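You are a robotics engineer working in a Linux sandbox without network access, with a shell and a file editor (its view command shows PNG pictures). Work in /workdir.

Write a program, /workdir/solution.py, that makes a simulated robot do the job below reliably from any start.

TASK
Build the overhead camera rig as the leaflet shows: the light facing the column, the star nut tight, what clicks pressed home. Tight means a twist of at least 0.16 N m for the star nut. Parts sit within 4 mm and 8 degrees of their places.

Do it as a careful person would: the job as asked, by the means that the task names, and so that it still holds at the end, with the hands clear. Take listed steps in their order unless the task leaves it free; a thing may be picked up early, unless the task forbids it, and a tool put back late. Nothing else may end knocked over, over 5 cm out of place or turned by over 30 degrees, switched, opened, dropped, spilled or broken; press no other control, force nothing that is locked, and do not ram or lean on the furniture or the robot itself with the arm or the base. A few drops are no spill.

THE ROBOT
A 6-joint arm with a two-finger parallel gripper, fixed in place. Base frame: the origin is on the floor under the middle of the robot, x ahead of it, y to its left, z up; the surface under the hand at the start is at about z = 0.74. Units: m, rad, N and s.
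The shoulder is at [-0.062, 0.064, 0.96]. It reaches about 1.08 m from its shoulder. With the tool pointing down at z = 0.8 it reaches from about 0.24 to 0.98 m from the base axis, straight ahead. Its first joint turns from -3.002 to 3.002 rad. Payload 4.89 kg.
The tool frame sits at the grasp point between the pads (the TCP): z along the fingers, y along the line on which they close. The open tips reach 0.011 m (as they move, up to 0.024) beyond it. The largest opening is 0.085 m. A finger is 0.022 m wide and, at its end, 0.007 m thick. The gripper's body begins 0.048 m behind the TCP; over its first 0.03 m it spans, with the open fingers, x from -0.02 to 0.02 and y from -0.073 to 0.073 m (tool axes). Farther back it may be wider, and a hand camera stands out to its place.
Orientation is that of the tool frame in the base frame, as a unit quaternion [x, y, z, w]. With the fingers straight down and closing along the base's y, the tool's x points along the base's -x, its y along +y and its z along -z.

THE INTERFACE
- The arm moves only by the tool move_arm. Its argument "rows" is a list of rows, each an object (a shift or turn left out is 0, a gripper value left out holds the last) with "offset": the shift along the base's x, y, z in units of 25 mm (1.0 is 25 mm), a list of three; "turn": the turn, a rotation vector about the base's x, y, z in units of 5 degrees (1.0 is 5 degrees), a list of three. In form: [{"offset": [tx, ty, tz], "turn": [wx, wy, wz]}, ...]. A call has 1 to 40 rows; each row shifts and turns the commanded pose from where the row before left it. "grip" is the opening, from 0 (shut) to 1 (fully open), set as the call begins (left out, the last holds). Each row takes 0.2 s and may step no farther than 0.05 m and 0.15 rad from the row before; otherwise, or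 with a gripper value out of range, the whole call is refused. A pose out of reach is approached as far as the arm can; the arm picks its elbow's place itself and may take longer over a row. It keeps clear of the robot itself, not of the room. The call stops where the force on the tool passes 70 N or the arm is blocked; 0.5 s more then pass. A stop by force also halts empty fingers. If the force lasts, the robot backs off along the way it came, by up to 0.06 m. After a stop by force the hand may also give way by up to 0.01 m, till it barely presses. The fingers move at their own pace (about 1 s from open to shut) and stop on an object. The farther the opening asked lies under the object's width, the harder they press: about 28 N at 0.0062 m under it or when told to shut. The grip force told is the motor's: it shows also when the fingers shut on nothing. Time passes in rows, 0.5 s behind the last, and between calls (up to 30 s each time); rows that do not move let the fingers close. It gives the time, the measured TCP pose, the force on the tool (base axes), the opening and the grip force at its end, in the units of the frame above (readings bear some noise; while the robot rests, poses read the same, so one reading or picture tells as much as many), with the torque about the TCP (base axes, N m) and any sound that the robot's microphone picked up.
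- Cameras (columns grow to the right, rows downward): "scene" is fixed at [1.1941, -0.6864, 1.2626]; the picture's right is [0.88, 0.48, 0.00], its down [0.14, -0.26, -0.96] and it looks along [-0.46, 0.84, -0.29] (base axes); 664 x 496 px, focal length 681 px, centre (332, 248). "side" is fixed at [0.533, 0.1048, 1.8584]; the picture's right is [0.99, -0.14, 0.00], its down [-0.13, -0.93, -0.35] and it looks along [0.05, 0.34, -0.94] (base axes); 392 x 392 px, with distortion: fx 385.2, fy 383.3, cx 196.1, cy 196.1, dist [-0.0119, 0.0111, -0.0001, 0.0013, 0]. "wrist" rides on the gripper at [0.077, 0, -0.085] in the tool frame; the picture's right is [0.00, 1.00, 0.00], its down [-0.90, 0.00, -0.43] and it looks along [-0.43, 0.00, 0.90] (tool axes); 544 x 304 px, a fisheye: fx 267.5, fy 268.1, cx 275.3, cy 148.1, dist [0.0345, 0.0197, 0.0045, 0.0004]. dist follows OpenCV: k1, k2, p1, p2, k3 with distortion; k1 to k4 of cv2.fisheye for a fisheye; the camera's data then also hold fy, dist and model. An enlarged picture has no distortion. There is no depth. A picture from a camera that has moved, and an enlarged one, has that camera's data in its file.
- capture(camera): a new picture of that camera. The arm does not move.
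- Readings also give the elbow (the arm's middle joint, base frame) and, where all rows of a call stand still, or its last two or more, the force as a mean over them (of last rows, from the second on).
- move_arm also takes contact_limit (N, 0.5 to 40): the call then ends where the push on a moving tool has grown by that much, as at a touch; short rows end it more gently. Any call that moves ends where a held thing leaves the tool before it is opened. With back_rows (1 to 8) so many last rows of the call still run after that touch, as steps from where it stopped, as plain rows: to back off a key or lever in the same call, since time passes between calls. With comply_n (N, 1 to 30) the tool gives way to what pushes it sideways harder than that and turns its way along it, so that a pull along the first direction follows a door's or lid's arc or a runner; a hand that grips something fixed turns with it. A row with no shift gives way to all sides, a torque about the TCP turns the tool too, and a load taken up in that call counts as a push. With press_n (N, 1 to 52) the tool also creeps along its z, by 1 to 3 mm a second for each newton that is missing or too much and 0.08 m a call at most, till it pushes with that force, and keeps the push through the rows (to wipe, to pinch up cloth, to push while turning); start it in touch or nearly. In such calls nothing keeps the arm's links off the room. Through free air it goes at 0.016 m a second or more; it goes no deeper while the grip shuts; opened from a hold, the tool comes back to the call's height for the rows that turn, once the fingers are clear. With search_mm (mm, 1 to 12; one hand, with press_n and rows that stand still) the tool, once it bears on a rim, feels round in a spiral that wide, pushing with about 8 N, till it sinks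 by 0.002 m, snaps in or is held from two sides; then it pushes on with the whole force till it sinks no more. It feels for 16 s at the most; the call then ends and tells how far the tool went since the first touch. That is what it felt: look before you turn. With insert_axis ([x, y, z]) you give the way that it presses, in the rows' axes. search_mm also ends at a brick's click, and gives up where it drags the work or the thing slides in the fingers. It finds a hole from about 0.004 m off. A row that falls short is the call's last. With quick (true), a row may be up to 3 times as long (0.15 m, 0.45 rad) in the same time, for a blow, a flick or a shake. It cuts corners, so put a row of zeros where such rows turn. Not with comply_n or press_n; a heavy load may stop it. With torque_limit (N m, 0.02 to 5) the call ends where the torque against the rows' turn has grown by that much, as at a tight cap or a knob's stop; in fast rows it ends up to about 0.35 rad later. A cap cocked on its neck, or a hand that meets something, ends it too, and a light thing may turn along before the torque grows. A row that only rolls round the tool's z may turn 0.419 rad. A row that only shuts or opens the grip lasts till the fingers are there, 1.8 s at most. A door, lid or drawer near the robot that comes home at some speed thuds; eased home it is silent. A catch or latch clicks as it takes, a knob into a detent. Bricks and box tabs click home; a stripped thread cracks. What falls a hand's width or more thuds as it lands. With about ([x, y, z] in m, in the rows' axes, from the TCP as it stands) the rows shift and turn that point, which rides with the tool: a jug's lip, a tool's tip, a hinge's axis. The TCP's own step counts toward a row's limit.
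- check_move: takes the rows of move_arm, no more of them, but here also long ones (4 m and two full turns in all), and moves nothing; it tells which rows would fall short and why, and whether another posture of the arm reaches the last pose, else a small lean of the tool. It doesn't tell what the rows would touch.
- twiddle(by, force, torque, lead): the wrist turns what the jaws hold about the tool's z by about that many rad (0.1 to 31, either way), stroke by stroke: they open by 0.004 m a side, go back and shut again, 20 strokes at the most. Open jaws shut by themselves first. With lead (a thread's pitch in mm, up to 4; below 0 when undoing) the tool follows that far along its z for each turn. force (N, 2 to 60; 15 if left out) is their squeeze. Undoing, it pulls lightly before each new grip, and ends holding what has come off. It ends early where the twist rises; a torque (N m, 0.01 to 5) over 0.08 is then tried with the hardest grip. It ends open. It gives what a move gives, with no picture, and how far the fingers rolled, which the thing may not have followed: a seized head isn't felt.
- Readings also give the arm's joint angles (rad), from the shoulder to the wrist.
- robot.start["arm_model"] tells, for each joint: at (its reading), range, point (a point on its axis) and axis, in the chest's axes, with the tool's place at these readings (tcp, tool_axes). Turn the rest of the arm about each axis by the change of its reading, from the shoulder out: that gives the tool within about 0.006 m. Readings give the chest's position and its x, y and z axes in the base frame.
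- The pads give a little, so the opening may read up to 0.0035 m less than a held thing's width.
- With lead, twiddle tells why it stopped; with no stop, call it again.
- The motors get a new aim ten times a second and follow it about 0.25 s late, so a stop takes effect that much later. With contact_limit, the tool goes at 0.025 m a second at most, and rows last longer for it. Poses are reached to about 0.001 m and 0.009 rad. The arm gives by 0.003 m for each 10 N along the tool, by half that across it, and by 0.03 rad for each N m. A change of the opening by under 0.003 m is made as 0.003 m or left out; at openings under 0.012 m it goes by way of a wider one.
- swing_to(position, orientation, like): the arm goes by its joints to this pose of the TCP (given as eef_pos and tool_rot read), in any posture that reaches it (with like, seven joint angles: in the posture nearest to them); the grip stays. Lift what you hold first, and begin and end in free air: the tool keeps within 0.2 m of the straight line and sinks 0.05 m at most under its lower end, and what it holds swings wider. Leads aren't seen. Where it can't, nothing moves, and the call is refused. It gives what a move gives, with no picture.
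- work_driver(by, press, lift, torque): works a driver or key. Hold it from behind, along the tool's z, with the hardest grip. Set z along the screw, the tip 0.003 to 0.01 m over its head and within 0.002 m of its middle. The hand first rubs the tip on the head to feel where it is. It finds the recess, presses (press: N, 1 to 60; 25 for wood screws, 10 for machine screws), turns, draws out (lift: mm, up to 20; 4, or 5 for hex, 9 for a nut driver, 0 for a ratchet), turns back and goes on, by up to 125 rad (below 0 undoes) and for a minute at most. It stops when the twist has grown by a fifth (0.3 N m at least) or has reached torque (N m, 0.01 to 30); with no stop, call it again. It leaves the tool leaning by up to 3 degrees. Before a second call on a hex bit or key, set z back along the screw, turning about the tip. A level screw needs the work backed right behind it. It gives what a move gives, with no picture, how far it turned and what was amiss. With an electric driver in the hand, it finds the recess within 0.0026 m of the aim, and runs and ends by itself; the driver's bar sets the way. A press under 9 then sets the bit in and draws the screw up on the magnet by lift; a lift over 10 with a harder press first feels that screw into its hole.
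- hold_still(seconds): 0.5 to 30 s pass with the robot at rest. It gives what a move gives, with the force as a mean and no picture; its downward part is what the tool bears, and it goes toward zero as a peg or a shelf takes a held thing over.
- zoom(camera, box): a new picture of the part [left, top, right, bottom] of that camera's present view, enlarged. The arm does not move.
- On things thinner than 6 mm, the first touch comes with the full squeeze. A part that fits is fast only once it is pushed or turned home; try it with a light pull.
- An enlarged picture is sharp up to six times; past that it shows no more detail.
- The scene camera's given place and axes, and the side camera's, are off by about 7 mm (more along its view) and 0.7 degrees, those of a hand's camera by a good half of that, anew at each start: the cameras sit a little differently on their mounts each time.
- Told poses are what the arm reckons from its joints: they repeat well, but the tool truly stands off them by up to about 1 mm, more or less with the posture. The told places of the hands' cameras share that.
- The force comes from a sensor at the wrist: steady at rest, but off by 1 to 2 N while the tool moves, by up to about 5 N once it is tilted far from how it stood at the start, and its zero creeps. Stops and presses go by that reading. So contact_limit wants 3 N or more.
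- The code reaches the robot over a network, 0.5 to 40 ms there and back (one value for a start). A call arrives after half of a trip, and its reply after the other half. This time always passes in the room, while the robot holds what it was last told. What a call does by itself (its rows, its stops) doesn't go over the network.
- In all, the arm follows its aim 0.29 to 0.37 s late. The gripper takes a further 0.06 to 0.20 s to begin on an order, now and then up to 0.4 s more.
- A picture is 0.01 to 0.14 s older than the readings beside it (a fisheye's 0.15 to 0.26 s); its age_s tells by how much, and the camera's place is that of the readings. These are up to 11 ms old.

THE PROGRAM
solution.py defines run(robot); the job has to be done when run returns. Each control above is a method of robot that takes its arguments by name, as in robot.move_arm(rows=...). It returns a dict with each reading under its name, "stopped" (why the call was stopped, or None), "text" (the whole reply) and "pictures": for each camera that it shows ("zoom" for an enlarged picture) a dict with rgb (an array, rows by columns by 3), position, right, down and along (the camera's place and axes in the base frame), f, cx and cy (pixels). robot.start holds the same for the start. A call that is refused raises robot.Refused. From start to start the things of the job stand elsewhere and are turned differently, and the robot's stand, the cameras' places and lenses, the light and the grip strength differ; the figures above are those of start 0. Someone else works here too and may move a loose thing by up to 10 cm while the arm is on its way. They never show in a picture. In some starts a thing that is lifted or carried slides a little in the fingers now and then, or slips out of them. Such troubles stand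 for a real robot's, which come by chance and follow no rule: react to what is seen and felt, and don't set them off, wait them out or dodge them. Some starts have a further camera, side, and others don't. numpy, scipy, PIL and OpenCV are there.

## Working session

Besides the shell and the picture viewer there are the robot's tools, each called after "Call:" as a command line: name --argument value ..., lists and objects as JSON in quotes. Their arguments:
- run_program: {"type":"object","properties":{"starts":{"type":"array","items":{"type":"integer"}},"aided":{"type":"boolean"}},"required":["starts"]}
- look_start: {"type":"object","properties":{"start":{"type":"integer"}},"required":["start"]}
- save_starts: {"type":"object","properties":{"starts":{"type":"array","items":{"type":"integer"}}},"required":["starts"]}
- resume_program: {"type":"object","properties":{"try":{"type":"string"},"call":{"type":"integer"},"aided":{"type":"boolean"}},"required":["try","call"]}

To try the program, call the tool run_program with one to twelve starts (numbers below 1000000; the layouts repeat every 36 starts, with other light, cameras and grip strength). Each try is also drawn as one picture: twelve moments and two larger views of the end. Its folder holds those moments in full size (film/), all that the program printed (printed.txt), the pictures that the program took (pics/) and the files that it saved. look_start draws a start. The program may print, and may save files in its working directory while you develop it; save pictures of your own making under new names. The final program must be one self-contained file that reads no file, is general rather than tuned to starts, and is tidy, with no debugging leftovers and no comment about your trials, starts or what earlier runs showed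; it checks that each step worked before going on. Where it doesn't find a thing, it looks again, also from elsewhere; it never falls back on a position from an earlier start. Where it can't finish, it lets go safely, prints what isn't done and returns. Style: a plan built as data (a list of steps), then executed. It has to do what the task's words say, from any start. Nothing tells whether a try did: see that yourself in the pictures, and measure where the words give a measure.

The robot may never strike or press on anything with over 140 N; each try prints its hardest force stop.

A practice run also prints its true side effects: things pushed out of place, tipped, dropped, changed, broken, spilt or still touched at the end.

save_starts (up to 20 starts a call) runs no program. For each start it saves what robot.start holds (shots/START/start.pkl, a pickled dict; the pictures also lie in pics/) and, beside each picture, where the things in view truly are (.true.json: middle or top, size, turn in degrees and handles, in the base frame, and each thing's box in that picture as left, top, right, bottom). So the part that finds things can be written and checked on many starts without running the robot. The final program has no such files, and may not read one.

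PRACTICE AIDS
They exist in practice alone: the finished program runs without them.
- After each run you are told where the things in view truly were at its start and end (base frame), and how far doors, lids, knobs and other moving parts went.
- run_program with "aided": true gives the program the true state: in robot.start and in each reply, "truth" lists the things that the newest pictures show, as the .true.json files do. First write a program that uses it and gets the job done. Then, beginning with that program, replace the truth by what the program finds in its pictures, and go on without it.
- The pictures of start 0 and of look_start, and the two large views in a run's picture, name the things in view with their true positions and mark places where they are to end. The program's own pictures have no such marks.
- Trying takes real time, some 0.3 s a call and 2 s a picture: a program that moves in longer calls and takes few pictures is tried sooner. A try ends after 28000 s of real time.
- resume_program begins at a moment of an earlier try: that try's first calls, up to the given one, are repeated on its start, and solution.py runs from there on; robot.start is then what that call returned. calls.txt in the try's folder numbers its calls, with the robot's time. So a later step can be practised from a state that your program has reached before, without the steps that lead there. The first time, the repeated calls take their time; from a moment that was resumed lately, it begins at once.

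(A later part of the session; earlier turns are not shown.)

```bash
cd /workdir; cat dev/d_parts.py dev/f_motion.py
```

```text
# ---------------------------------------------------------------- the parts

COLOURS = BLACK, SLATE, METAL, WHITE, RED, BLUE, YELLOW, PINE, TEAK = range(1, 10)
UPRIGHT, INVERTED = np.eye(3), spin(X, np.pi)
ON_FRONT, ON_BACK, ON_SIDE = spin(Y, -np.pi / 2), spin(Y, np.pi / 2), spin(X, np.pi / 2)


def sphere_points(count):
    z = 1 - (2 * np.arange(count) + 1) / count
    turn = np.arange(count) * np.pi * (3 - np.sqrt(5))
    return np.c_[np.sqrt(1 - z * z) * np.cos(turn), np.sqrt(1 - z * z) * np.sin(turn), z]


def spread(weights, count):
    """Indices of `count` items, picked evenly by weight."""
    total = np.cumsum(weights)
    return np.searchsorted(total, (np.arange(count) + 0.5) / count * total[-1])


class Part:
    """A thing's shape in its own frame, z up as assembled.

    turns: how many equal turns about z leave it the same; rests: the ways it can lie;
    holds: (middle in mm, closing axis, width in mm) of the places where the pads may take it, the best first;
    spares: more of them, good enough to move it but not to seat it;
    reversible: it looks the same either way up; squashed: for a soft part, its shape with the pads pressing along x.
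    """
    DIRECTIONS = sphere_points(400)
    SKETCH_EDGES, SKETCH_SKIN = 48, 24

    def __init__(self, name, pieces, turns=1, rests=(UPRIGHT,), holds=(), spares=(), spacing=1.5,
                 reversible=False, squashed=None):
        self.name, self.turns, self.rests, self.holds, self.spares = name, turns, rests, holds, spares
        self.reversible, self.squashed = reversible, squashed
        self.symmetries = pose(spin(Z, np.arange(turns) * 2 * np.pi / turns))
        bodies = [piece for piece in pieces if piece.colour]
        self.solids = sum((piece.solid for piece in bodies), Solids())
        self.core = sum((piece.core for piece in bodies), Solids())
        self.corners = np.concatenate([piece.rings.reshape(-1, 3) for piece in bodies])
        self.centre = (self.corners.min(axis=0) + self.corners.max(axis=0)) / 2
        self.radius = np.linalg.norm(self.corners - self.centre, axis=1).max()
        self._sample_edges(np.concatenate([piece.edges for piece in pieces]), spacing * MM)
        self._sample_skin(bodies, sum((piece.gap for piece in pieces), Solids()))
        self.hull = np.concatenate([self.skin[::6], self.corners[::1 + len(self.corners) // 100]])
        self.sketched = np.zeros(len(self.DIRECTIONS), bool)
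        self.sketch_points = np.zeros((len(self.DIRECTIONS), 2 * self.SKETCH_EDGES + self.SKETCH_SKIN, 3), np.float32)
        self.sketch_colours = np.zeros((len(self.DIRECTIONS), self.SKETCH_SKIN), int)

    def _sample_edges(self, edges, spacing):
        lengths = np.linalg.norm(edges[:, 1] - edges[:, 0], axis=1)
        total = np.cumsum(lengths)
        along = np.arange(spacing / 2, total[-1], spacing)
        which = np.searchsorted(total, along)
        start, end, self.left, self.right, self.lift, self.bright = edges[which].transpose(1, 0, 2)
        self.tangents = unit(end - start)
        self.points = end - self.tangents * (total[which] - along)[:, None]
        self.creased = ((self.left * self.right).sum(axis=1) < 0.87) | self.bright.any(axis=1)

    def _sample_skin(self, bodies, gaps):
        meshes = [piece.triangles() for piece in bodies]
        colours = np.repeat([piece.colour for piece in bodies], [len(mesh) for mesh in meshes])
        mesh = np.concatenate(meshes)
        areas = np.cross(mesh[:, 1] - mesh[:, 0], mesh[:, 2] - mesh[:, 0])
        which = spread(np.linalg.norm(areas, axis=1), 600)
        points = np.einsum('ni,nij->nj', np.random.default_rng(0).dirichlet([1, 1, 1], len(which)), mesh[which])
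        normals = unit(areas[which])
        bare = (self.core.distance(points + normals * MM) > 0) & (gaps.distance(points) > 0)
        self.skin, self.normals, self.colours = points[bare], normals[bare], colours[which][bare]

    def seen_edges(self, eye):
        """Indices of the edge points that show from the eye, and which of them lie on the outline."""
        sight = eye - self.points
        left, right = (sight * self.left).sum(axis=1) > 0, (sight * self.right).sum(axis=1) > 0
        seen = np.flatnonzero((left != right) | (left & self.creased))
        seen = seen[~self.core.hide(self.points[seen] + self.lift[seen] / 2, eye)]
        return seen, (left != right)[seen] | self.bright[seen].any(axis=1)

    def seen_skin(self, eye):
        """Indices of the surface points that show from the eye, and how squarely they face it."""
        facing = (unit(eye - self.skin) * self.normals).sum(axis=1)
        seen = np.flatnonzero(facing > 0.05)
        seen = seen[~self.core.hide(self.skin[seen] + self.normals[seen] * MM, eye)]
        return seen, facing[seen]

    def sketches(self, eyes):
        """For each eye: edge points, the same moved along their edges, surface points; and the latter's colours."""
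        nearest = (unit(eyes - self.centre) @ self.DIRECTIONS.T).argmax(axis=1)
        for k in np.unique(nearest[~self.sketched[nearest]]):
            eye = self.centre + self.DIRECTIONS[k] * max(0.35, 2 * self.radius)
            seen, outline = self.seen_edges(eye)
            length = np.linalg.norm(np.cross(self.tangents[seen], self.DIRECTIONS[k]), axis=1)
            edges = seen[spread(length * np.where(outline, 1, 0.4), self.SKETCH_EDGES)]
            seen, facing = self.seen_skin(eye)
            skin = seen[spread(facing, self.SKETCH_SKIN)]
            self.sketch_points[k] = np.r_[self.points[edges], self.points[edges] + self.tangents[edges] * MM, self.skin[skin]]
            self.sketch_colours[k], self.sketched[k] = self.colours[skin], True
        return self.sketch_points[nearest], self.sketch_colours[nearest]

    def laid(self, rot, foot):
        """Poses with these rotations whose middle is over `foot` and whose lowest point is level with it."""
        at = foot - rot @ self.centre
        at[..., 2] = foot[..., 2] - (rot[..., 2, :] @ self.hull.T).min(axis=-1)
        return pose(rot, at)

    def middle(self, T):
        return carry(T, self.centre[None])[..., 0, :]

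    def righted(self, T):
        """For a part that is the same either way up, the pose in which it is upright."""
        return T @ pose(INVERTED, self.centre - INVERTED @ self.centre) if self.reversible and T[2, 2] < 0 else T

    def aligned(self, T, other):
        """Of the poses in which the part looks as at T, the one turned most like the other pose."""
        if self.turns == ROUND:
            return pose(frame(T[:3, 2], other[:3, 0]), T[:3, 3])
        equals = T @ self.symmetries
        return equals[(equals[:, :3, 0] @ other[:3, 0]).argmax()]

    def differ(self, A, B):
        """How far two poses are apart in place and in turn, the part's symmetry allowed for."""
        turn = Rotation.from_matrix(A[:3, :3].T @ B[:3, :3] @ self.symmetries[:, :3, :3]).magnitude().min()
        return np.linalg.norm(self.middle(A) - self.middle(B)), angle_between(A[:3, 2], B[:3, 2]) if self.turns == ROUND else turn


def socket(colour, outline, hole, bottom, top, bevel, at):
    return [Piece(colour, outline, straight(bottom, top, 0, 0.5), at), Mouth(hole, top, bevel, at)]


def foam(outline):
    return [Piece(BLUE, outline, straight(0, 21.1)), Piece(BLUE, outline, [(0, 21.7), (0, 31), (7.3, 40)]),
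            Mouth(disc(16.6), 0, 2, way=-1)]


ROUND, TABLE_HEIGHT, FRONT_EDGE = 24, 0.74, -0.32
TABLE = Part('table', [Piece(TEAK, oblong(970, 340), straight(-2, 0), (0, -150))], spacing=6)
COLUMN_BOARD = Part('column board', [Piece(PINE, oblong(250, 240), straight(0, 8, 0, 0.5))]
                    + socket(PINE, oblong(35, 35), oblong(25, 25), 8, 16, 0, (-50, 80))
                    + socket(PINE, oblong(35, 35), oblong(25, 25), 8, 16, 0, (50, 80)), spacing=3)
CAMERA_BOARD = Part('camera board', [Piece(PINE, oblong(240, 240), straight(0, 8, 0, 0.5))]
                    + socket(PINE, disc(44), disc(34), 8, 16, 0, (-63, 79))
                    + socket(PINE, oblong(27, 27), oblong(17, 17), 8, 16, 0, (66, 79)), spacing=3)
STAND = Part('stand', [Piece(SLATE, oblong(260, 180), straight(0, 18, 0.6, 0.6)),
                       Line(oblong(95.5, 71.5), [(-0.85, 18), (0.85, 18)], (25, 0))]
             + socket(BLACK, oblong(36.8, 36.8), oblong(22.7, 22.7), 18, 44, 2, (-95, 0))
             + socket(BLACK, oblong(28.8, 28.8), oblong(14.7, 14.7), 18, 34, 2, (95, 55)),
             holds=[(at, axis, width) for at, width in (((-95, 0, 35), 36.8), ((95, 55, 29), 28.8)) for axis in (X, Y)],
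             spacing=2)
BLACK_COLUMN = Part('black column', [Piece(BLACK, oblong(22, 22), straight(0, 95)),
                                     Piece(METAL, oblong(15, 15), straight(95, 116, 0, 2))],
                    4, (UPRIGHT, ON_SIDE), [(76 * Z, X, 22), (58 * Z, X, 22)])
SILVER_COLUMN = Part('silver column', [Piece(METAL, oblong(22, 22), straight(0, 65)), Mouth(oblong(15.7, 15.7), 0, 2, way=-1),
                                       Piece(METAL, oblong(15, 15), straight(65, 85, 0, 2)),
                                       Piece(METAL, disc(5.7), straight(85, 100, 0, 1))],
                     4, (UPRIGHT, ON_SIDE), [(48 * Z, X, 22), (34 * Z, X, 22)])
BOOM = Part('boom', [Piece(RED, oblong(32, 32), straight(0, 19.6)), Mouth(oblong(15.8, 15.8), 20),
                     Piece(RED, oblong(70, 24), straight(0, 13.6), (-51, 0)),
                     Piece(RED, oblong(72, 24), straight(0, 13.6), (52, 0)),
                     Piece(METAL, disc(10), straight(14, 54, 0, 1.2), (-66, 0)),
                     Piece(METAL, disc(8), straight(14, 27, 0, 1.2), (57, 0)),
                     Piece(RED, disc(68), straight(0, 13.6), (120, 0)), Mouth(disc(32.4), 14, 2.5, (120, 0)),
                     Piece(RED, oblong(24, 4), straight(14, 22), (120, 25)),
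                     Piece(RED, oblong(24, 4), straight(14, 22), (120, -25))],
            1, (UPRIGHT, ON_SIDE, ON_SIDE.T, INVERTED), [(10 * Z, Y, 32), ((33, 0, 7), Y, 24)],
            [((-66, 0, 40), X, 10)] + [((57, 0, 22), axis, 8) for axis in (X, unit(X + Y), unit(X - Y), Y)], spacing=2)
NUT = Part('star nut', [Piece(BLACK, disc(34, lobe=1.15), straight(7.4, 20, 0, 1.5)), Piece(BLACK, disc(18), straight(0, 7.4)),
                        Mouth(disc(6.3), 20), Mouth(disc(6), 0, 1, way=-1)],
           6, (UPRIGHT, INVERTED, spin(X, 0.8)), [(14 * Z, Y, 33), (10 * Z, Z, 20)], [(14 * Z, X, 34)], spacing=1)
WEIGHT = Part('counterweight', [Piece(METAL, disc(48), straight(0, 28, 1, 1)), Mouth(disc(10.6), 28, 2),
                                Mouth(disc(10.6), 0, 2, way=-1)],
              ROUND, (UPRIGHT, ON_SIDE), [(15 * Z, X, 47.5), (14 * Z, Z, 28)], reversible=True)
CAMERA = Part('camera', [Piece(BLACK, oblong(53.7, 43.7, 2.7), rounded(24.5, 58.5, 2.7)),
                         Piece(BLACK, disc(31.7), straight(0, 24.5, 1.5))]
              + [Piece(BLACK, rail(44, 15.4, 20, degrees), straight(58.5, 63.5, 0, 2)) for degrees in (0, 180)]
              + [Piece(BLACK, rail(24, 21.4, 25, degrees), straight(58.5, 63.5, 0, 2)) for degrees in (90, 270)],
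              2, (UPRIGHT, ON_SIDE, ON_FRONT, INVERTED), [(43 * Z, X, 54), (45 * Z, Y, 44), (31.5 * Z, Z, 60)])
BATTERY = Part('battery', [Piece(YELLOW, oblong(42, 30), straight(0, 22, 0, 1))],
               2, (UPRIGHT, ON_SIDE, ON_FRONT), [(14 * Z, Y, 30), (14 * Z, X, 42), (11 * Z, Z, 22)], spacing=1, reversible=True)
MICROPHONE = Part('microphone', [Piece(METAL, disc(22), straight(0, 40, 0.6, 0.6)),
                                 Piece(BLACK, disc(16), straight(40, 60, 0, 2)),
                                 Mouth(disc(8.3), 0, 2, way=-1), Line(disc(22), [(0, 14.4), (0, 15.2)])],
                  ROUND, (ON_SIDE, UPRIGHT, INVERTED), [(27 * Z, X, 22), (20 * Z, X, 22), (30 * Z, Z, 60)], spacing=1)
WINDSCREEN = Part('windscreen', foam(disc(36)), ROUND, (UPRIGHT, ON_SIDE, INVERTED), [(19 * Z, X, 36)], [(20 * Z, Z, 40)],
                  squashed=Part('windscreen', foam(oval(32.4, 36))))
LIGHT = Part('light', [Piece(WHITE, oblong(20, 56, 3), rounded(45, 85, 3)), Piece(BLACK, oblong(14, 14), straight(0, 45))],
             1, (ON_FRONT, UPRIGHT, ON_SIDE, INVERTED, ON_BACK),
             [(65 * Z, X, 20), (65 * Z, Y, 56), (31 * Z, Y, 14), (31 * Z, X, 14)])
BOARDS = [COLUMN_BOARD, CAMERA_BOARD]
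LOOSE = [BOOM, WINDSCREEN, BATTERY, LIGHT, CAMERA, BLACK_COLUMN, WEIGHT, MICROPHONE, NUT, SILVER_COLUMN]

# ---------------------------------------------------------------- moving

class Setback(Exception):
    """Something did not work as planned; the step may be tried again."""


Load = namedtuple('Load', 'part grip width')  # a part in the fingers, its pose in the tool frame, the opening that holds it


def finger_gap(tools, opening, world):
    balls = finger_balls(opening)
    return (world.distance(carry(tools, balls[:, :3]), 0.05) - balls[:, 3]).min(axis=-1)


class Hand:
    """The robot's latest readings and its moves."""

    def __init__(self, robot):
        self.robot, self.arm, self.rng = robot, Arm(robot.start), np.random.default_rng(1)
        self.load, self.clicks, self.pops, self.barred = None, 0, 0, []
        self.note(robot.start)
        self.eye, self.idle = Eye(robot.start['pictures']['wrist'], self.tool), self.wrench

    def note(self, reply):
        self.tool = pose(Rotation.from_quat(reply['tool_rot']).as_matrix(), reply['eef_pos'])
        self.q, self.width = np.delete(reply['joint angles'], 2), reply['width']
        self.wrench = np.array([reply.get('mean force', reply['wrist_force']), reply['ft_torque']])
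        self.squeeze, self.stopped = reply['gripper_force'], reply.get('stopped')
        self.listen(reply)

    def listen(self, reply):
        """Counts the joints heard letting go (pops), and those heard going home less these (clicks)."""
        heard = ' '.join(re.findall(r'heard: (.*)', reply.get('text', '')))
        self.pops += heard.count('pop')
        self.clicks += heard.count('snap') + heard.count('click') - heard.count('pop')

    @property
    def pull(self):
        return (self.idle - self.wrench)[0, 2]

    @property
    def twist(self):
        return (self.idle - self.wrench)[1] @ self.tool[:3, 2]

    def holds_load(self):
        return self.squeeze > (1 if self.load.part.squashed else 2) and self.width > self.load.width / 2

    def require_load(self):
        if not self.holds_load():
            raise Setback(f'the {self.load.part.name} has left the fingers')

    def call(self, control, **arguments):
        reply = getattr(self.robot, control)(**arguments)
        self.note(reply)
        if 'mean force' in reply and self.squeeze < 1:
            self.idle = self.wrench

    def rest(self, seconds=0.5):
        self.call('hold_still', seconds=seconds)

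    def grip(self, opening):
        self.call('move_arm', rows=[{}], grip=float(np.clip(opening / FULL_OPENING, 0, 1)))

    def cradle(self, opening):
        """Shuts the fingers to an opening on something soft and lets them come to rest; False if they do not."""
        self.grip(opening)
        readings = [(self.width, self.squeeze)]
        for _ in range(5):
            self.rest()
            readings.append((self.width, self.squeeze))
            if len(readings) > 2 and (np.ptp(readings[-3:], axis=0) < (1.2 * MM, 2)).all():
                return True
        return False

    def follow(self, tools, **options):
        """Takes the tool through these poses, one row each."""
        shifts, turns = steps_between(np.concatenate([self.tool[None], tools]))
        self.call('move_arm', rows=[{'offset': (shift / 0.025).tolist(), 'turn': (np.degrees(turn) / 5).tolist()}
                                    for shift, turn in zip(shifts, turns)], **options)

    def slide(self, goal, speed=0.1, **options):
        """Takes the tool straight to a pose."""
        shift, turn = goal[:3, 3] - self.tool[:3, 3], rotvec(goal[:3, :3] @ self.tool[:3, :3].T)
        count = int(np.clip(np.ceil(max(np.linalg.norm(shift) / (0.2 * speed), np.linalg.norm(turn) / 0.08)), 1, 40))
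        shares = np.arange(1, count + 1) / count
        self.follow(pose(spin(turn, shares) @ self.tool[:3, :3], self.tool[:3, 3] + shares[:, None] * shift), **options)

    def withdraw(self, distance):
        self.slide(shifted(self.tool, -distance * self.tool[:3, 2]), 0.06)

    def spread(self, world):
        """Opens the fingers as far as there is room."""
        openings = np.linspace(self.width, FULL_OPENING, 6)
        gaps = np.array([finger_gap(self.tool, opening, world) for opening in openings])
        self.grip(openings[np.minimum.accumulate(gaps) >= min(gaps[0], 3 * MM)][-1])

    def roll(self, angle, pace=0.13, advance=0, **options):
        """Turns the tool about its own axis, by `pace` a row, while it advances along it."""
        shares = np.linspace(0, 1, int(np.clip(np.ceil(abs(angle) / pace), 1, 40)) + 1)[1:]
        self.follow(self.tool @ pose(spin(Z, shares * angle), np.outer(shares, advance * Z)), **options)

    def bear(self, way, force, rows=4, **options):
        self.call('move_arm', rows=[{}] * rows, press_n=float(force), insert_axis=way.tolist(), **options)

    def push(self, way, most, enough):
        """Presses along a way, harder and harder, until that is enough or the tool slides on; then eases off."""
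        for force in np.append(np.arange(6, most - 1, 4), most):
            before = self.tool[:3, 3]
            self.bear(way, force)
            if enough() or (force > 16 and (self.tool[:3, 3] - before) @ way > 4 * MM):
                break
        self.bear(way, 1, rows=8)

    def relax(self):
        """Gives way until what the fingers hold no longer pushes the tool sideways."""
        for _ in range(6):
            sideways = (self.wrench - self.idle)[0] * (1, 1, 0)
            if np.linalg.norm(sideways) < 1.5:
                break
            self.follow(np.array([shifted(self.tool, 0.2 * MM * sideways)] * 4))

    def tug(self, limit):
        """Pulls upward with up to this force: True if what the fingers hold stays, False if it comes along."""
        self.relax()
        start, pops = self.tool[2, 3], self.pops
        for _ in range(24):
            self.follow(np.array([shifted(self.tool, MM * Z)] * 4))
            if self.pops > pops or self.tool[2, 3] - start > 3 * MM:
                break
            if self.pull > limit:
                self.bear(-Z, 1, rows=8)
                return self.pops == pops
        return False

    def settle_at(self, goal):
        """Brings the tool to a nearby pose, closely."""
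        for _ in range(2):
            distance, angle = apart(self.tool, goal)
            if distance > 0.5 * MM or angle > 0.006:
                self.slide(goal, 0.04)

    def gap(self, q, world):
        """The least free distance of arm, fingers and load in each posture."""
        tools = self.arm.tool(q)
        gap = np.minimum(self.arm.gap(q, world), finger_gap(tools, self.width, world))
        if self.load:
            hull = carry(tools @ self.load.grip, self.load.part.hull)
            gap = np.minimum(gap, np.minimum(world.distance(hull, 0.05), self.arm.forearm_gap(q, hull)).min(axis=-1))
        return gap

    def roomy(self, q, world):
        """Which postures leave room to open and shut the fingers."""
        gaps = [finger_gap(self.arm.tool(q), opening, world) for opening in (0, FULL_OPENING / 2)]
        return np.min([self.gap(q, world) - 0.008, *gaps], axis=0) > 0.01

    def effort(self, q):
        return np.abs(q - self.q) @ (1, 1, 1, 0.6, 0.6, 0.35)

    def path_cost(self, path, world, table):
        """The cost of a way through these postures; infinite if it comes too near anything."""
        legs = [np.linspace(a, b, 3 + int(np.abs(b - a) @ (40, 40, 30, 20, 15, 8))) for a, b in zip(path, path[1:])]
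        q = np.concatenate(legs)
        for barred in self.barred:
            off = np.abs(q - barred).max(axis=1)
            if off.min() < min(0.12, 0.9 * off[0]):
                return np.inf
        track, gap = self.arm.tool(q)[:, :3, 3], self.gap(q, world)
        travel = np.r_[0, np.cumsum(np.linalg.norm(np.diff(track, axis=0), axis=1))]
        needed = np.minimum(gap[0] + 0.15 * travel, gap[-1] + 0.15 * (travel[-1] - travel)) - 3 * MM
        if (gap < np.minimum(needed, 0.02)).any():
            return np.inf
        overhang = np.maximum(-0.28 - carry(inv(table), track)[:, 1], 0).max() if self.load else 0
        return np.abs(np.diff(path, axis=0)).max(axis=1).sum() + 0.7 * len(legs) + 3 * travel[-1] + 20 * overhang

    def detour(self, goal, table, shares, wildness):
        """Random postures at these shares of the way to the goal, drawn up and away from the wall."""
        low, high = np.array([(0, -0.08, 0), (0, 0.02, 0.1)]) + wildness * np.array([(-0.2, -0.25, 0), (0.2, 0, 0.25)])
        aside = self.rng.uniform(low, high) + 0.3 * wildness * self.rng.uniform(low, high, (len(shares), 3))
        q = self.q + np.outer(shares, goal - self.q)
        q[:, 3:] += self.rng.normal(size=(len(q), 3)) * 0.6 * wildness * self.rng.random()
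        line = self.tool[:3, 3] + np.outer(shares, self.arm.tool(goal)[:3, 3] - self.tool[:3, 3])
        return self.arm.joints(pose(self.arm.tool(q)[:, :3, :3], line + aside @ table[:3, :3].T))

    def route(self, goal, world, table):
        """Postures that lead to the goal through free air, or None."""
        best, found = (self.path_cost([self.q, goal], world, table), [goal]), 0
        if best[0] < np.inf and not self.load:
            return best[1]
        for attempt in range(600):
            shares = [(0.5,), (0,), (1,), (0, 1), (0.15, 0.85), (0, 0.5, 1)][attempt % 6]
            vias = self.detour(goal, table, shares, min(attempt / 200, 1) * self.rng.random() ** 0.5)
            if (self.arm.slack(vias) < 0).any() or self.gap(vias, world).min() < 0.01:
                continue
            cost = self.path_cost([self.q, *vias, goal], world, table)
            best, found = min(best, (cost, [*vias, goal]), key=lambda option: option[0]), found + (cost < np.inf)
            if found >= 6 or (found and attempt > 60):
                break
        return best[1] if best[0] < np.inf else None

    def way_out(self, q, world):
        """A posture with more room, a short straight way from q; None if q has room or there is none."""
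        T, gap = self.arm.tool(q), self.gap(q, world)
        if gap > 0.012:
            return None
        lengths, ways = np.linspace(0.005, 0.06, 12), np.r_[sphere_points(120)[:70], [Z, -T[:3, 2]]]
        options = self.arm.joints(pose(T[:3, :3], T[:3, 3] + ways[:, None] * lengths[:, None]))
        usable = (self.arm.slack(options) > 0) & (np.abs(options - q).max(axis=-1) < 0.6)
        gaps = np.where(usable, self.gap(np.where(usable[..., None], options, q), world), -1)
        worth = np.where(np.minimum.accumulate(gaps, axis=1) > gap - 0.5 * MM, np.minimum(gaps, 0.02) - 0.08 * lengths, -1)
        return options.reshape(-1, 6)[worth.argmax()] if worth.max() > gap else None

    def travel(self, goal, world, table):
        """Goes to a posture through free air, feeling its way out of and into tight places; False if there is no way."""
        outlet, inlet = self.way_out(self.q, world), self.way_out(goal, world)
        if outlet is not None:
            self.feel_to(self.arm.tool(outlet))
        for _ in range(6):
            path = self.route(goal if inlet is None else inlet, world, table)
            if path is None:
                break
            if all(self.swing(q) for q in path):
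                if inlet is not None:
                    self.feel_to(self.arm.tool(goal))
                return True
        return False

    def feel_to(self, goal, limit=8):
        """Slides to a pose; on meeting something, backs off a little."""
        start = self.tool
        self.slide(goal, 0.025, contact_limit=limit)
        if self.stopped:
            reason = self.stopped
            self.slide(shifted(self.tool, 0.5 * (start - self.tool)[:3, 3]), 0.04)
            raise Setback(f'the hand was stopped: {reason}')

    def swing(self, q):
        """Goes to a posture with all joints moving evenly; False if the arm will not go that way."""
        way = self.arm.tool(np.linspace(self.q, q, 21))
        shifts, turns = steps_between(way)
        count = int(np.ceil(20 * max(np.linalg.norm(shifts, axis=1).max() / 0.04, np.linalg.norm(turns, axis=1).max() / 0.12)))
        for leg in np.array_split(np.linspace(self.q, q, count + 3)[1:], 1 + count // 36):
            paces = np.cumsum([0.3, 0.7] + [1] * (len(leg) - 2) + [0.7, 0.3])
            self.follow(self.arm.tool(self.q + np.outer(paces / paces[-1], leg[-1] - self.q)))
            if self.load:
                self.require_load()
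            if self.stopped or np.abs(self.q - leg[-1]).max() > 0.1:
                self.barred.append(self.q + 0.12 * unit(q - self.q))
                if re.search('force|blocked', self.stopped or ''):
                    raise Setback(f'the arm was stopped on its way: {self.stopped}')
                return False
        return True

    def postures(self, tools):
        """The tool poses that can be used: their indices and their joint angles."""
        q = self.arm.joints(tools)
        usable = np.flatnonzero(self.arm.slack(q) > 0)
        return usable, q[usable]

    def snap(self, points):
        """An enlarged picture of these points from where the hand is."""
        lens = self.eye.lens
        spots = pixels(lens, carry(inv(nudged(self.tool @ self.eye.mount, self.eye.error)), points))
        size = np.array(lens['rgb'].shape[1::-1])
        low, high = np.clip([spots.min(axis=0), spots.max(axis=0)], 0, size)
        half = np.clip((high - low).max() / 2 + 8, 55, size[1] / 2)
        middle = np.clip((low + high) / 2, half, size - half)
        reply = self.robot.zoom(camera='wrist', box=[int(v) for v in np.r_[middle - half, middle + half]])
        self.listen(reply)
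        return View(reply['pictures']['zoom'], self.eye, self.width)

    def look(self, points, distance, world, table, hiders, elevations=(35, 50, 65, 80), unlike=()):
        """Goes where the camera sees these points, from a side unlike the given views', and takes a picture."""
        target = points.mean(axis=0)
        up, around = np.radians(np.meshgrid(elevations, np.arange(0, 360, 20))).reshape(2, -1)
        sides = np.c_[np.cos(up) * np.cos(around), np.cos(up) * np.sin(around), np.sin(up)]
        eyes = np.concatenate([target + sides * distance * far for far in (1, 1.35, 1.9)])
        hiders = hiders.between(target, 0.1 + np.ptp(points, axis=0).max(), eyes)
        cost = np.array([8 * hiders.hide(points, eye).mean() for eye in eyes])
        cost += np.add.outer([0, 1, 3], 1.5 * (up > max(1.3, up.min() + 0.6))).ravel()
        for view in unlike:
            cost += 6 * ramp(angle_between(eyes - target, view.camera[:3, 3] - target), 0.3 + 0.09 / distance, 0.2)
        aims = (spin(Z, np.radians(np.arange(0, 360, 20)))[:, None] @ spin(X, np.array([-0.15, 0.1]))).reshape(-1, 3, 3)
        cameras = pose(frame(target - eyes, X + 0.01 * Y)[:, None] @ aims, eyes[:, None]).reshape(-1, 4, 4)
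        which, q = self.postures(cameras @ inv(self.eye.mount))
        seen = carry(inv(cameras[which]), points)
        right, down = np.abs(seen[..., 0]) / seen[..., 2], seen[..., 1] / seen[..., 2]
        lost = (np.abs(down) > 0.55) | (right > 0.6) | ((down > 0.14) & (right > self.width * 3.5 - 0.03))
        cost = cost[which // len(aims)] + 8 * lost.mean(axis=1) + self.effort(q) + 2 * ramp(self.arm.slack(q), 0.15, 0)
        order, tries = np.argsort(cost), 0
        for chunk in np.array_split(order, 1 + len(order) // 150):
            for k in chunk[self.roomy(q[chunk], world)][:3] if len(chunk) else ():
                if self.travel(q[k], world, table):
                    self.rest()
                    return self.snap(points)
                tries += 1
            if tries > 5:
                break
        return None
```

```bash
cd /workdir; cat dev/g_bench.py
```

```text
# ---------------------------------------------------------------- what is where

class Bench:
    """The table's frame and the latest pose of every part."""

    def __init__(self, table, base):
        self.table, self.base, self.poses, self.rig = table, base, {}, [STAND]
        self.last_seen = {}  # of parts that have been lost sight of; the hand keeps clear of these places

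    def seat(self, step):
        """The pose at which the step's part belongs."""
        return self.poses[step.onto] @ pose(None, np.array(step.at) * MM)

    def at_seat(self, part, T=None):
        """Whether the part, as noted or at pose T, is in its seat or on top of it."""
        step, T = STEP_FOR[part], self.poses.get(part) if T is None else T
        if T is None or not (step.onto in self.rig or self.at_seat(step.onto)):
            return False
        x, y, z = part.middle(inv(self.seat(step)) @ T) - part.centre
        return np.hypot(x, y) < 0.025 and -0.02 < z < step.depth * MM + 0.02

    def foreseen(self, step):
        """The bench as it will be when the step is due."""
        later = copy(self)
        later.poses, later.rig = dict(self.poses), list(self.rig)
        for earlier in PLAN[:PLAN.index(step)]:
            if earlier.part not in later.rig:
                later.poses[earlier.part] = later.seat(earlier)
                later.rig.append(earlier.part)
        return later

    def room(self, margin=0):
        """Table tops; then wall, leaflet with its ledge, the neighbours' things and the pedestal, with a margin."""
        tops = (Solids.box((-2, FRONT_EDGE, -0.06), (2, 0.1, 0)) + Solids.box((-2, -0.9, -0.06), (-0.485, 0, 0))
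                + Solids.box((0.485, -0.9, -0.06), (2, 0, 0)))
        around = (Solids.box((-2, 0.027, -1), (2, 1, 2)) + Solids.box((-0.24, -0.026, 0.147), (0.24, 0.1, 0.17))
                  + Solids.box((-0.235, -0.002, -0.16), (0.235, 0.05, 0.17)).at(shifted(turned(X, -6), (0, 0, 0.31)))
                  + Solids.box((-2, -0.9, 0), (-0.65, 0.1, 0.3)) + Solids.box((0.63, -0.9, 0), (2, 0.1, 0.3)))
        pedestal = Solids.box(self.base - (0.2, 0.2, 1), self.base + (0.14, 0.2, -0.14))
        return (tops + around.grown(margin)).at(self.table) + pedestal

    def things(self, without=(), margin=0):
        """The parts as solids; the loose ones with a margin."""
        return sum((part.solids.at(T).grown(margin * (part in LOOSE and part not in self.rig))
                    for part, T in self.poses.items() if part not in without), Solids())

    def obstacles(self, *without):
        lost = (part.solids.at(T) for part, T in self.last_seen.items())
        return sum(lost, self.room(4 * MM) + self.things(without, 1.5 * MM))

    def hiders(self, *without):
        return self.room() + sum((part.core.at(T) for part, T in self.poses.items() if part not in without), Solids())

    def floor(self, points):
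        """The points set down on whatever bears the parts: table, boards or stand."""
        bearers, points = self.things(without=LOOSE), points * (1, 1, 0) + TABLE_HEIGHT * Z
        heights = [height * (bearers.distance(points + (height - MM) * Z) < 0) for height in (8 * MM, 18 * MM)]
        return points + np.maximum(*heights)[..., None] * Z

    def feet(self, step=0.007, near=None, within=np.inf):
        """Points where something may rest."""
        points = carry(self.table, grid(np.arange(-0.62, 0.62, step), np.arange(-0.36, 0.02, step), [0]))
        return self.floor(points if near is None else points[np.linalg.norm((points - near)[:, :2], axis=1) < within])

    def resting_places(self, part, near, keep_out):
        """For each way in which the part can lie: two level places, well apart, with the most room around them."""
        spots = grid(np.arange(-0.42, 0.43, 0.015), np.arange(-0.25, -0.07, 0.012), [0])
        feet, world = self.floor(carry(self.table, spots)), self.obstacles(part) + keep_out
        others = np.concatenate([carry(T, other.hull[::3]) for other, T in self.poses.items() if other is not part])
        others = others - feet[:, None]
        room = np.linalg.norm(others[..., :2], axis=-1) + 2 * np.maximum(0.025 - others[..., 2], 0) + (others[..., 2] < 3 * MM)
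        merit = np.minimum(room.min(axis=1), np.minimum(0.02 - 0.7 * spots[:, 1], 0.12))
        merit -= 0.05 * np.linalg.norm(feet - near, axis=1)
        for rest in part.rests:
            for degrees in range(0, 360 // part.turns if abs(rest[2, 2]) > 0.99 else 360, 45):
                T = part.laid(self.table[:3, :3] @ spin(Z, np.radians(degrees)) @ rest, np.zeros(3))
                hull = carry(T, part.hull[::4])
                support = self.floor(feet[:, None] + hull * min(1 + 8 * MM / part.radius, 0.09 / part.radius))
                clear = world.distance(feet[:, None] + hull + 8 * MM * Z, 0.01).min(axis=1) > 7 * MM
                inside = spots[:, 1] + (hull @ self.table[:3, 1]).min() > -0.275
                worth = np.where(clear & inside & (np.ptp(support[..., 2], axis=1) < MM), merit, -1)
                for _ in range(2):
                    if worth.max() > -1:
                        yield shifted(T, feet[worth.argmax()])
                        worth[np.linalg.norm(feet - feet[worth.argmax()], axis=1) < 0.12] = -1

    def likelihood(self, part, fit):
        """A fit's quality, lessened if the part would hover, sink into something or share room with another."""
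        if self.at_seat(part, fit.pose):
            return fit.quality
        hull = carry(fit.pose, part.hull)
        gap = self.hiders(part).distance(hull).min()
        shared = (self.things(without=[part, *BOARDS]).distance(hull) < 2 * MM).mean()
        usual = any(abs(fit.pose[2, :3] @ rest[2]) > 0.9 for rest in part.rests[:1])
        return fit.quality * (1 - 0.4 * ramp(abs(gap), 3 * MM, 8 * MM)) * ramp(shared, 0.6, 0.25) * (1 if usual else 0.85)

    def identify(self, parts, views, feet, rng, wrong=()):
        """Finds these parts in the views, the surest first, but not at poses known to be wrong."""
        self.last_seen.update({part: self.poses.pop(part) for part in parts if part in self.poses})
        fits = [(part, fit) for part in parts for fit in search(part, views, feet, rng, self.hiders())]
        fits += [(step.part, refine(step.part, self.seat(step), views, self.hiders(), tie=leeway(2, 3)))
                 for step in PLAN if step.part in parts and step.onto in self.poses]
        fits = [(part, fit) for part, fit in fits
                if not any(part is other and part.differ(fit.pose, T)[0] < 0.012 for other, T in wrong)]
        while fits:
            scores = [self.likelihood(part, fit) for part, fit in fits]
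            if max(scores) < 0.25:
                break
            found, fit = fits[np.argmax(scores)]
            self.poses[found] = found.righted(fit.pose)
            self.last_seen.pop(found, None)
            fits = [(part, fit) for part, fit in fits if part is not found]

    def built_on(self, base):
        """A part of the rig and all that it bears."""
        members = [base]
        for step in PLAN:
            if step.onto in members and step.part in self.poses and (step.part in self.rig or self.at_seat(step.part)):
                members.append(step.part)
        return members

    def move(self, base, T):
        """Notes a new pose of a part of the rig; what is built on it goes with it."""
        change = T @ np.linalg.inv(self.poses[base])
        self.poses.update({member: change @ self.poses[member] for member in self.built_on(base)})


# ---------------------------------------------------------------- grasps

SIDE_GAP, LIFT = 3 * MM, 0.025
Holds = namedtuple('Holds', 'poses widths backs costs firm')  # poses: of the tool in the part's frame; backs: lengths of approach
Reach = namedtuple('Reach', 'costs poses')  # for each hold: its cost at some place, and the best of its equals


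def run_up(part, holds, widths):
    """How far the tool has to draw back from each hold for its fingers to be clear of the part."""
    points = carry(inv(holds), part.hull)
    nearest = np.where(np.abs(points[..., 0]) < 0.03, points[..., 2], 1).min(axis=-1)
    return np.clip(tip_reach(widths) - nearest + 0.016, 0.035, 0.09)


@cache
def holds_of(part):
    """The ways to hold a part, its symmetry left out."""
    groups = []
    for rank, (middle, axis, width) in enumerate([*part.holds, *part.spares]):
        width, around = width * MM, 360 // part.turns if axis is Z else 360 if part.turns == 1 else 181
        lean, sign, depth = grid(np.radians(np.arange(0, around, 15)), [1, -1], np.array([2, 6, 10, 15]) * MM).T
        z, y = spin(axis, lean) @ (-X if axis is Z else -Z), sign[:, None] * axis
        holds = pose(np.stack([np.cross(y, z), y, z], axis=-1), np.multiply(middle, MM) + z * (depth - tip_reach(width))[:, None])
        body = (part.solids.distance(carry(holds, HAND_BALLS[:, :3])) - HAND_BALLS[:, 3]).min(axis=1)
        shut, wide = (finger_gap(holds, opening, part.solids) for opening in (width + 2 * MM, width + 4 * SIDE_GAP))
        free = (body > 5 * MM) & (shut > 0) & (wide > 1.5 * MM)
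        firm = np.full(len(holds), rank < len(part.holds))
        costs = np.where(firm, 0.3 * rank, 2) + ((depth - 15 * MM) / (10 * MM)) ** 2
        groups.append([column[free] for column in (holds, np.full(len(holds), width), run_up(part, holds, width), costs, firm)])
    return Holds(*map(np.concatenate, zip(*groups)))


def access(hand, tools, width, back, rise, world, least=0.5 * MM):
    """The cost of each tool pose at which to take or leave something, with room to draw back open and to rise shut."""
    costs, which = np.full(len(tools), np.inf), np.flatnonzero(tools[:, 2, 2] < 0.1)
    usable, q = hand.postures(tools[which])
    which, opening, backward = which[usable], width + 2 * SIDE_GAP, -tools[:, :3, 2] * np.reshape(back, (-1, 1))
    gap, slack = np.ones(len(q)), np.ones(len(q))
    for share, lift, fingers in ((0, 0, opening), (0, 0, width), (1, 0, opening), (0.4, 0, opening), (0, rise, width)):
        if not len(q):
            return costs
        there = shifted(tools[which], share * backward[which] + lift * Z)
        posture = hand.arm.joints(there)
        slack = np.where(np.abs(posture - q).max(axis=1) < 0.8, np.minimum(slack, hand.arm.slack(posture)), -1)
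        body = hand.arm.gap(np.where(slack[:, None] > 0, posture, q), world)
        gap = np.minimum(gap, np.minimum(finger_gap(there, fingers, world), body / 2))
        keep = (gap > least) & (slack > 0)
        which, q, gap, slack = which[keep], q[keep], gap[keep], slack[keep]
    lean = angle_between(tools[which, :3, 2], -Z)
    costs[which] = 2.5 * ramp(gap, 6 * MM, 0) ** 2 + 2 * ramp(slack, 0.25, 0) + 0.6 * lean ** 2 + 0.05 * hand.effort(q)
    return costs


def reach(hand, part, T, rise, world):
    """How well each of the part's holds can be used on the part at pose T."""
    holds = holds_of(part)
    equals = part.symmetries[None] @ holds.poses[:, None]
    costs = np.full(equals.shape[:2], np.inf)
    for width in np.unique(holds.widths):
        group = holds.widths == width
        tools, backs = T @ equals[group].reshape(-1, 4, 4), np.repeat(holds.backs[group], part.turns)
        costs[group] = access(hand, tools, width, backs, rise, world).reshape(-1, part.turns)
    best = np.arange(len(costs)), costs.argmin(axis=1)
    return Reach(costs[best] + holds.costs / 2, equals[best])


def fingertips_on(spot, leans):
    """Tool poses, leaning by these degrees, in which the lowest edge of the shut finger tips lies on a spot."""
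    heading, lean, roll = np.radians(grid(np.arange(0, 360, 30), leans, np.arange(0, 360, 90))).T
    rot = spin(Z, heading) @ spin(Y, np.pi - lean) @ spin(Z, roll)
    edge = unit(-rot[:, 2] * (1, 1, 0)) * (10 * MM, 6 * MM, 0) + tip_reach(0) * Z
    return pose(rot, spot - np.einsum('nij,nj->ni', rot, edge))
```

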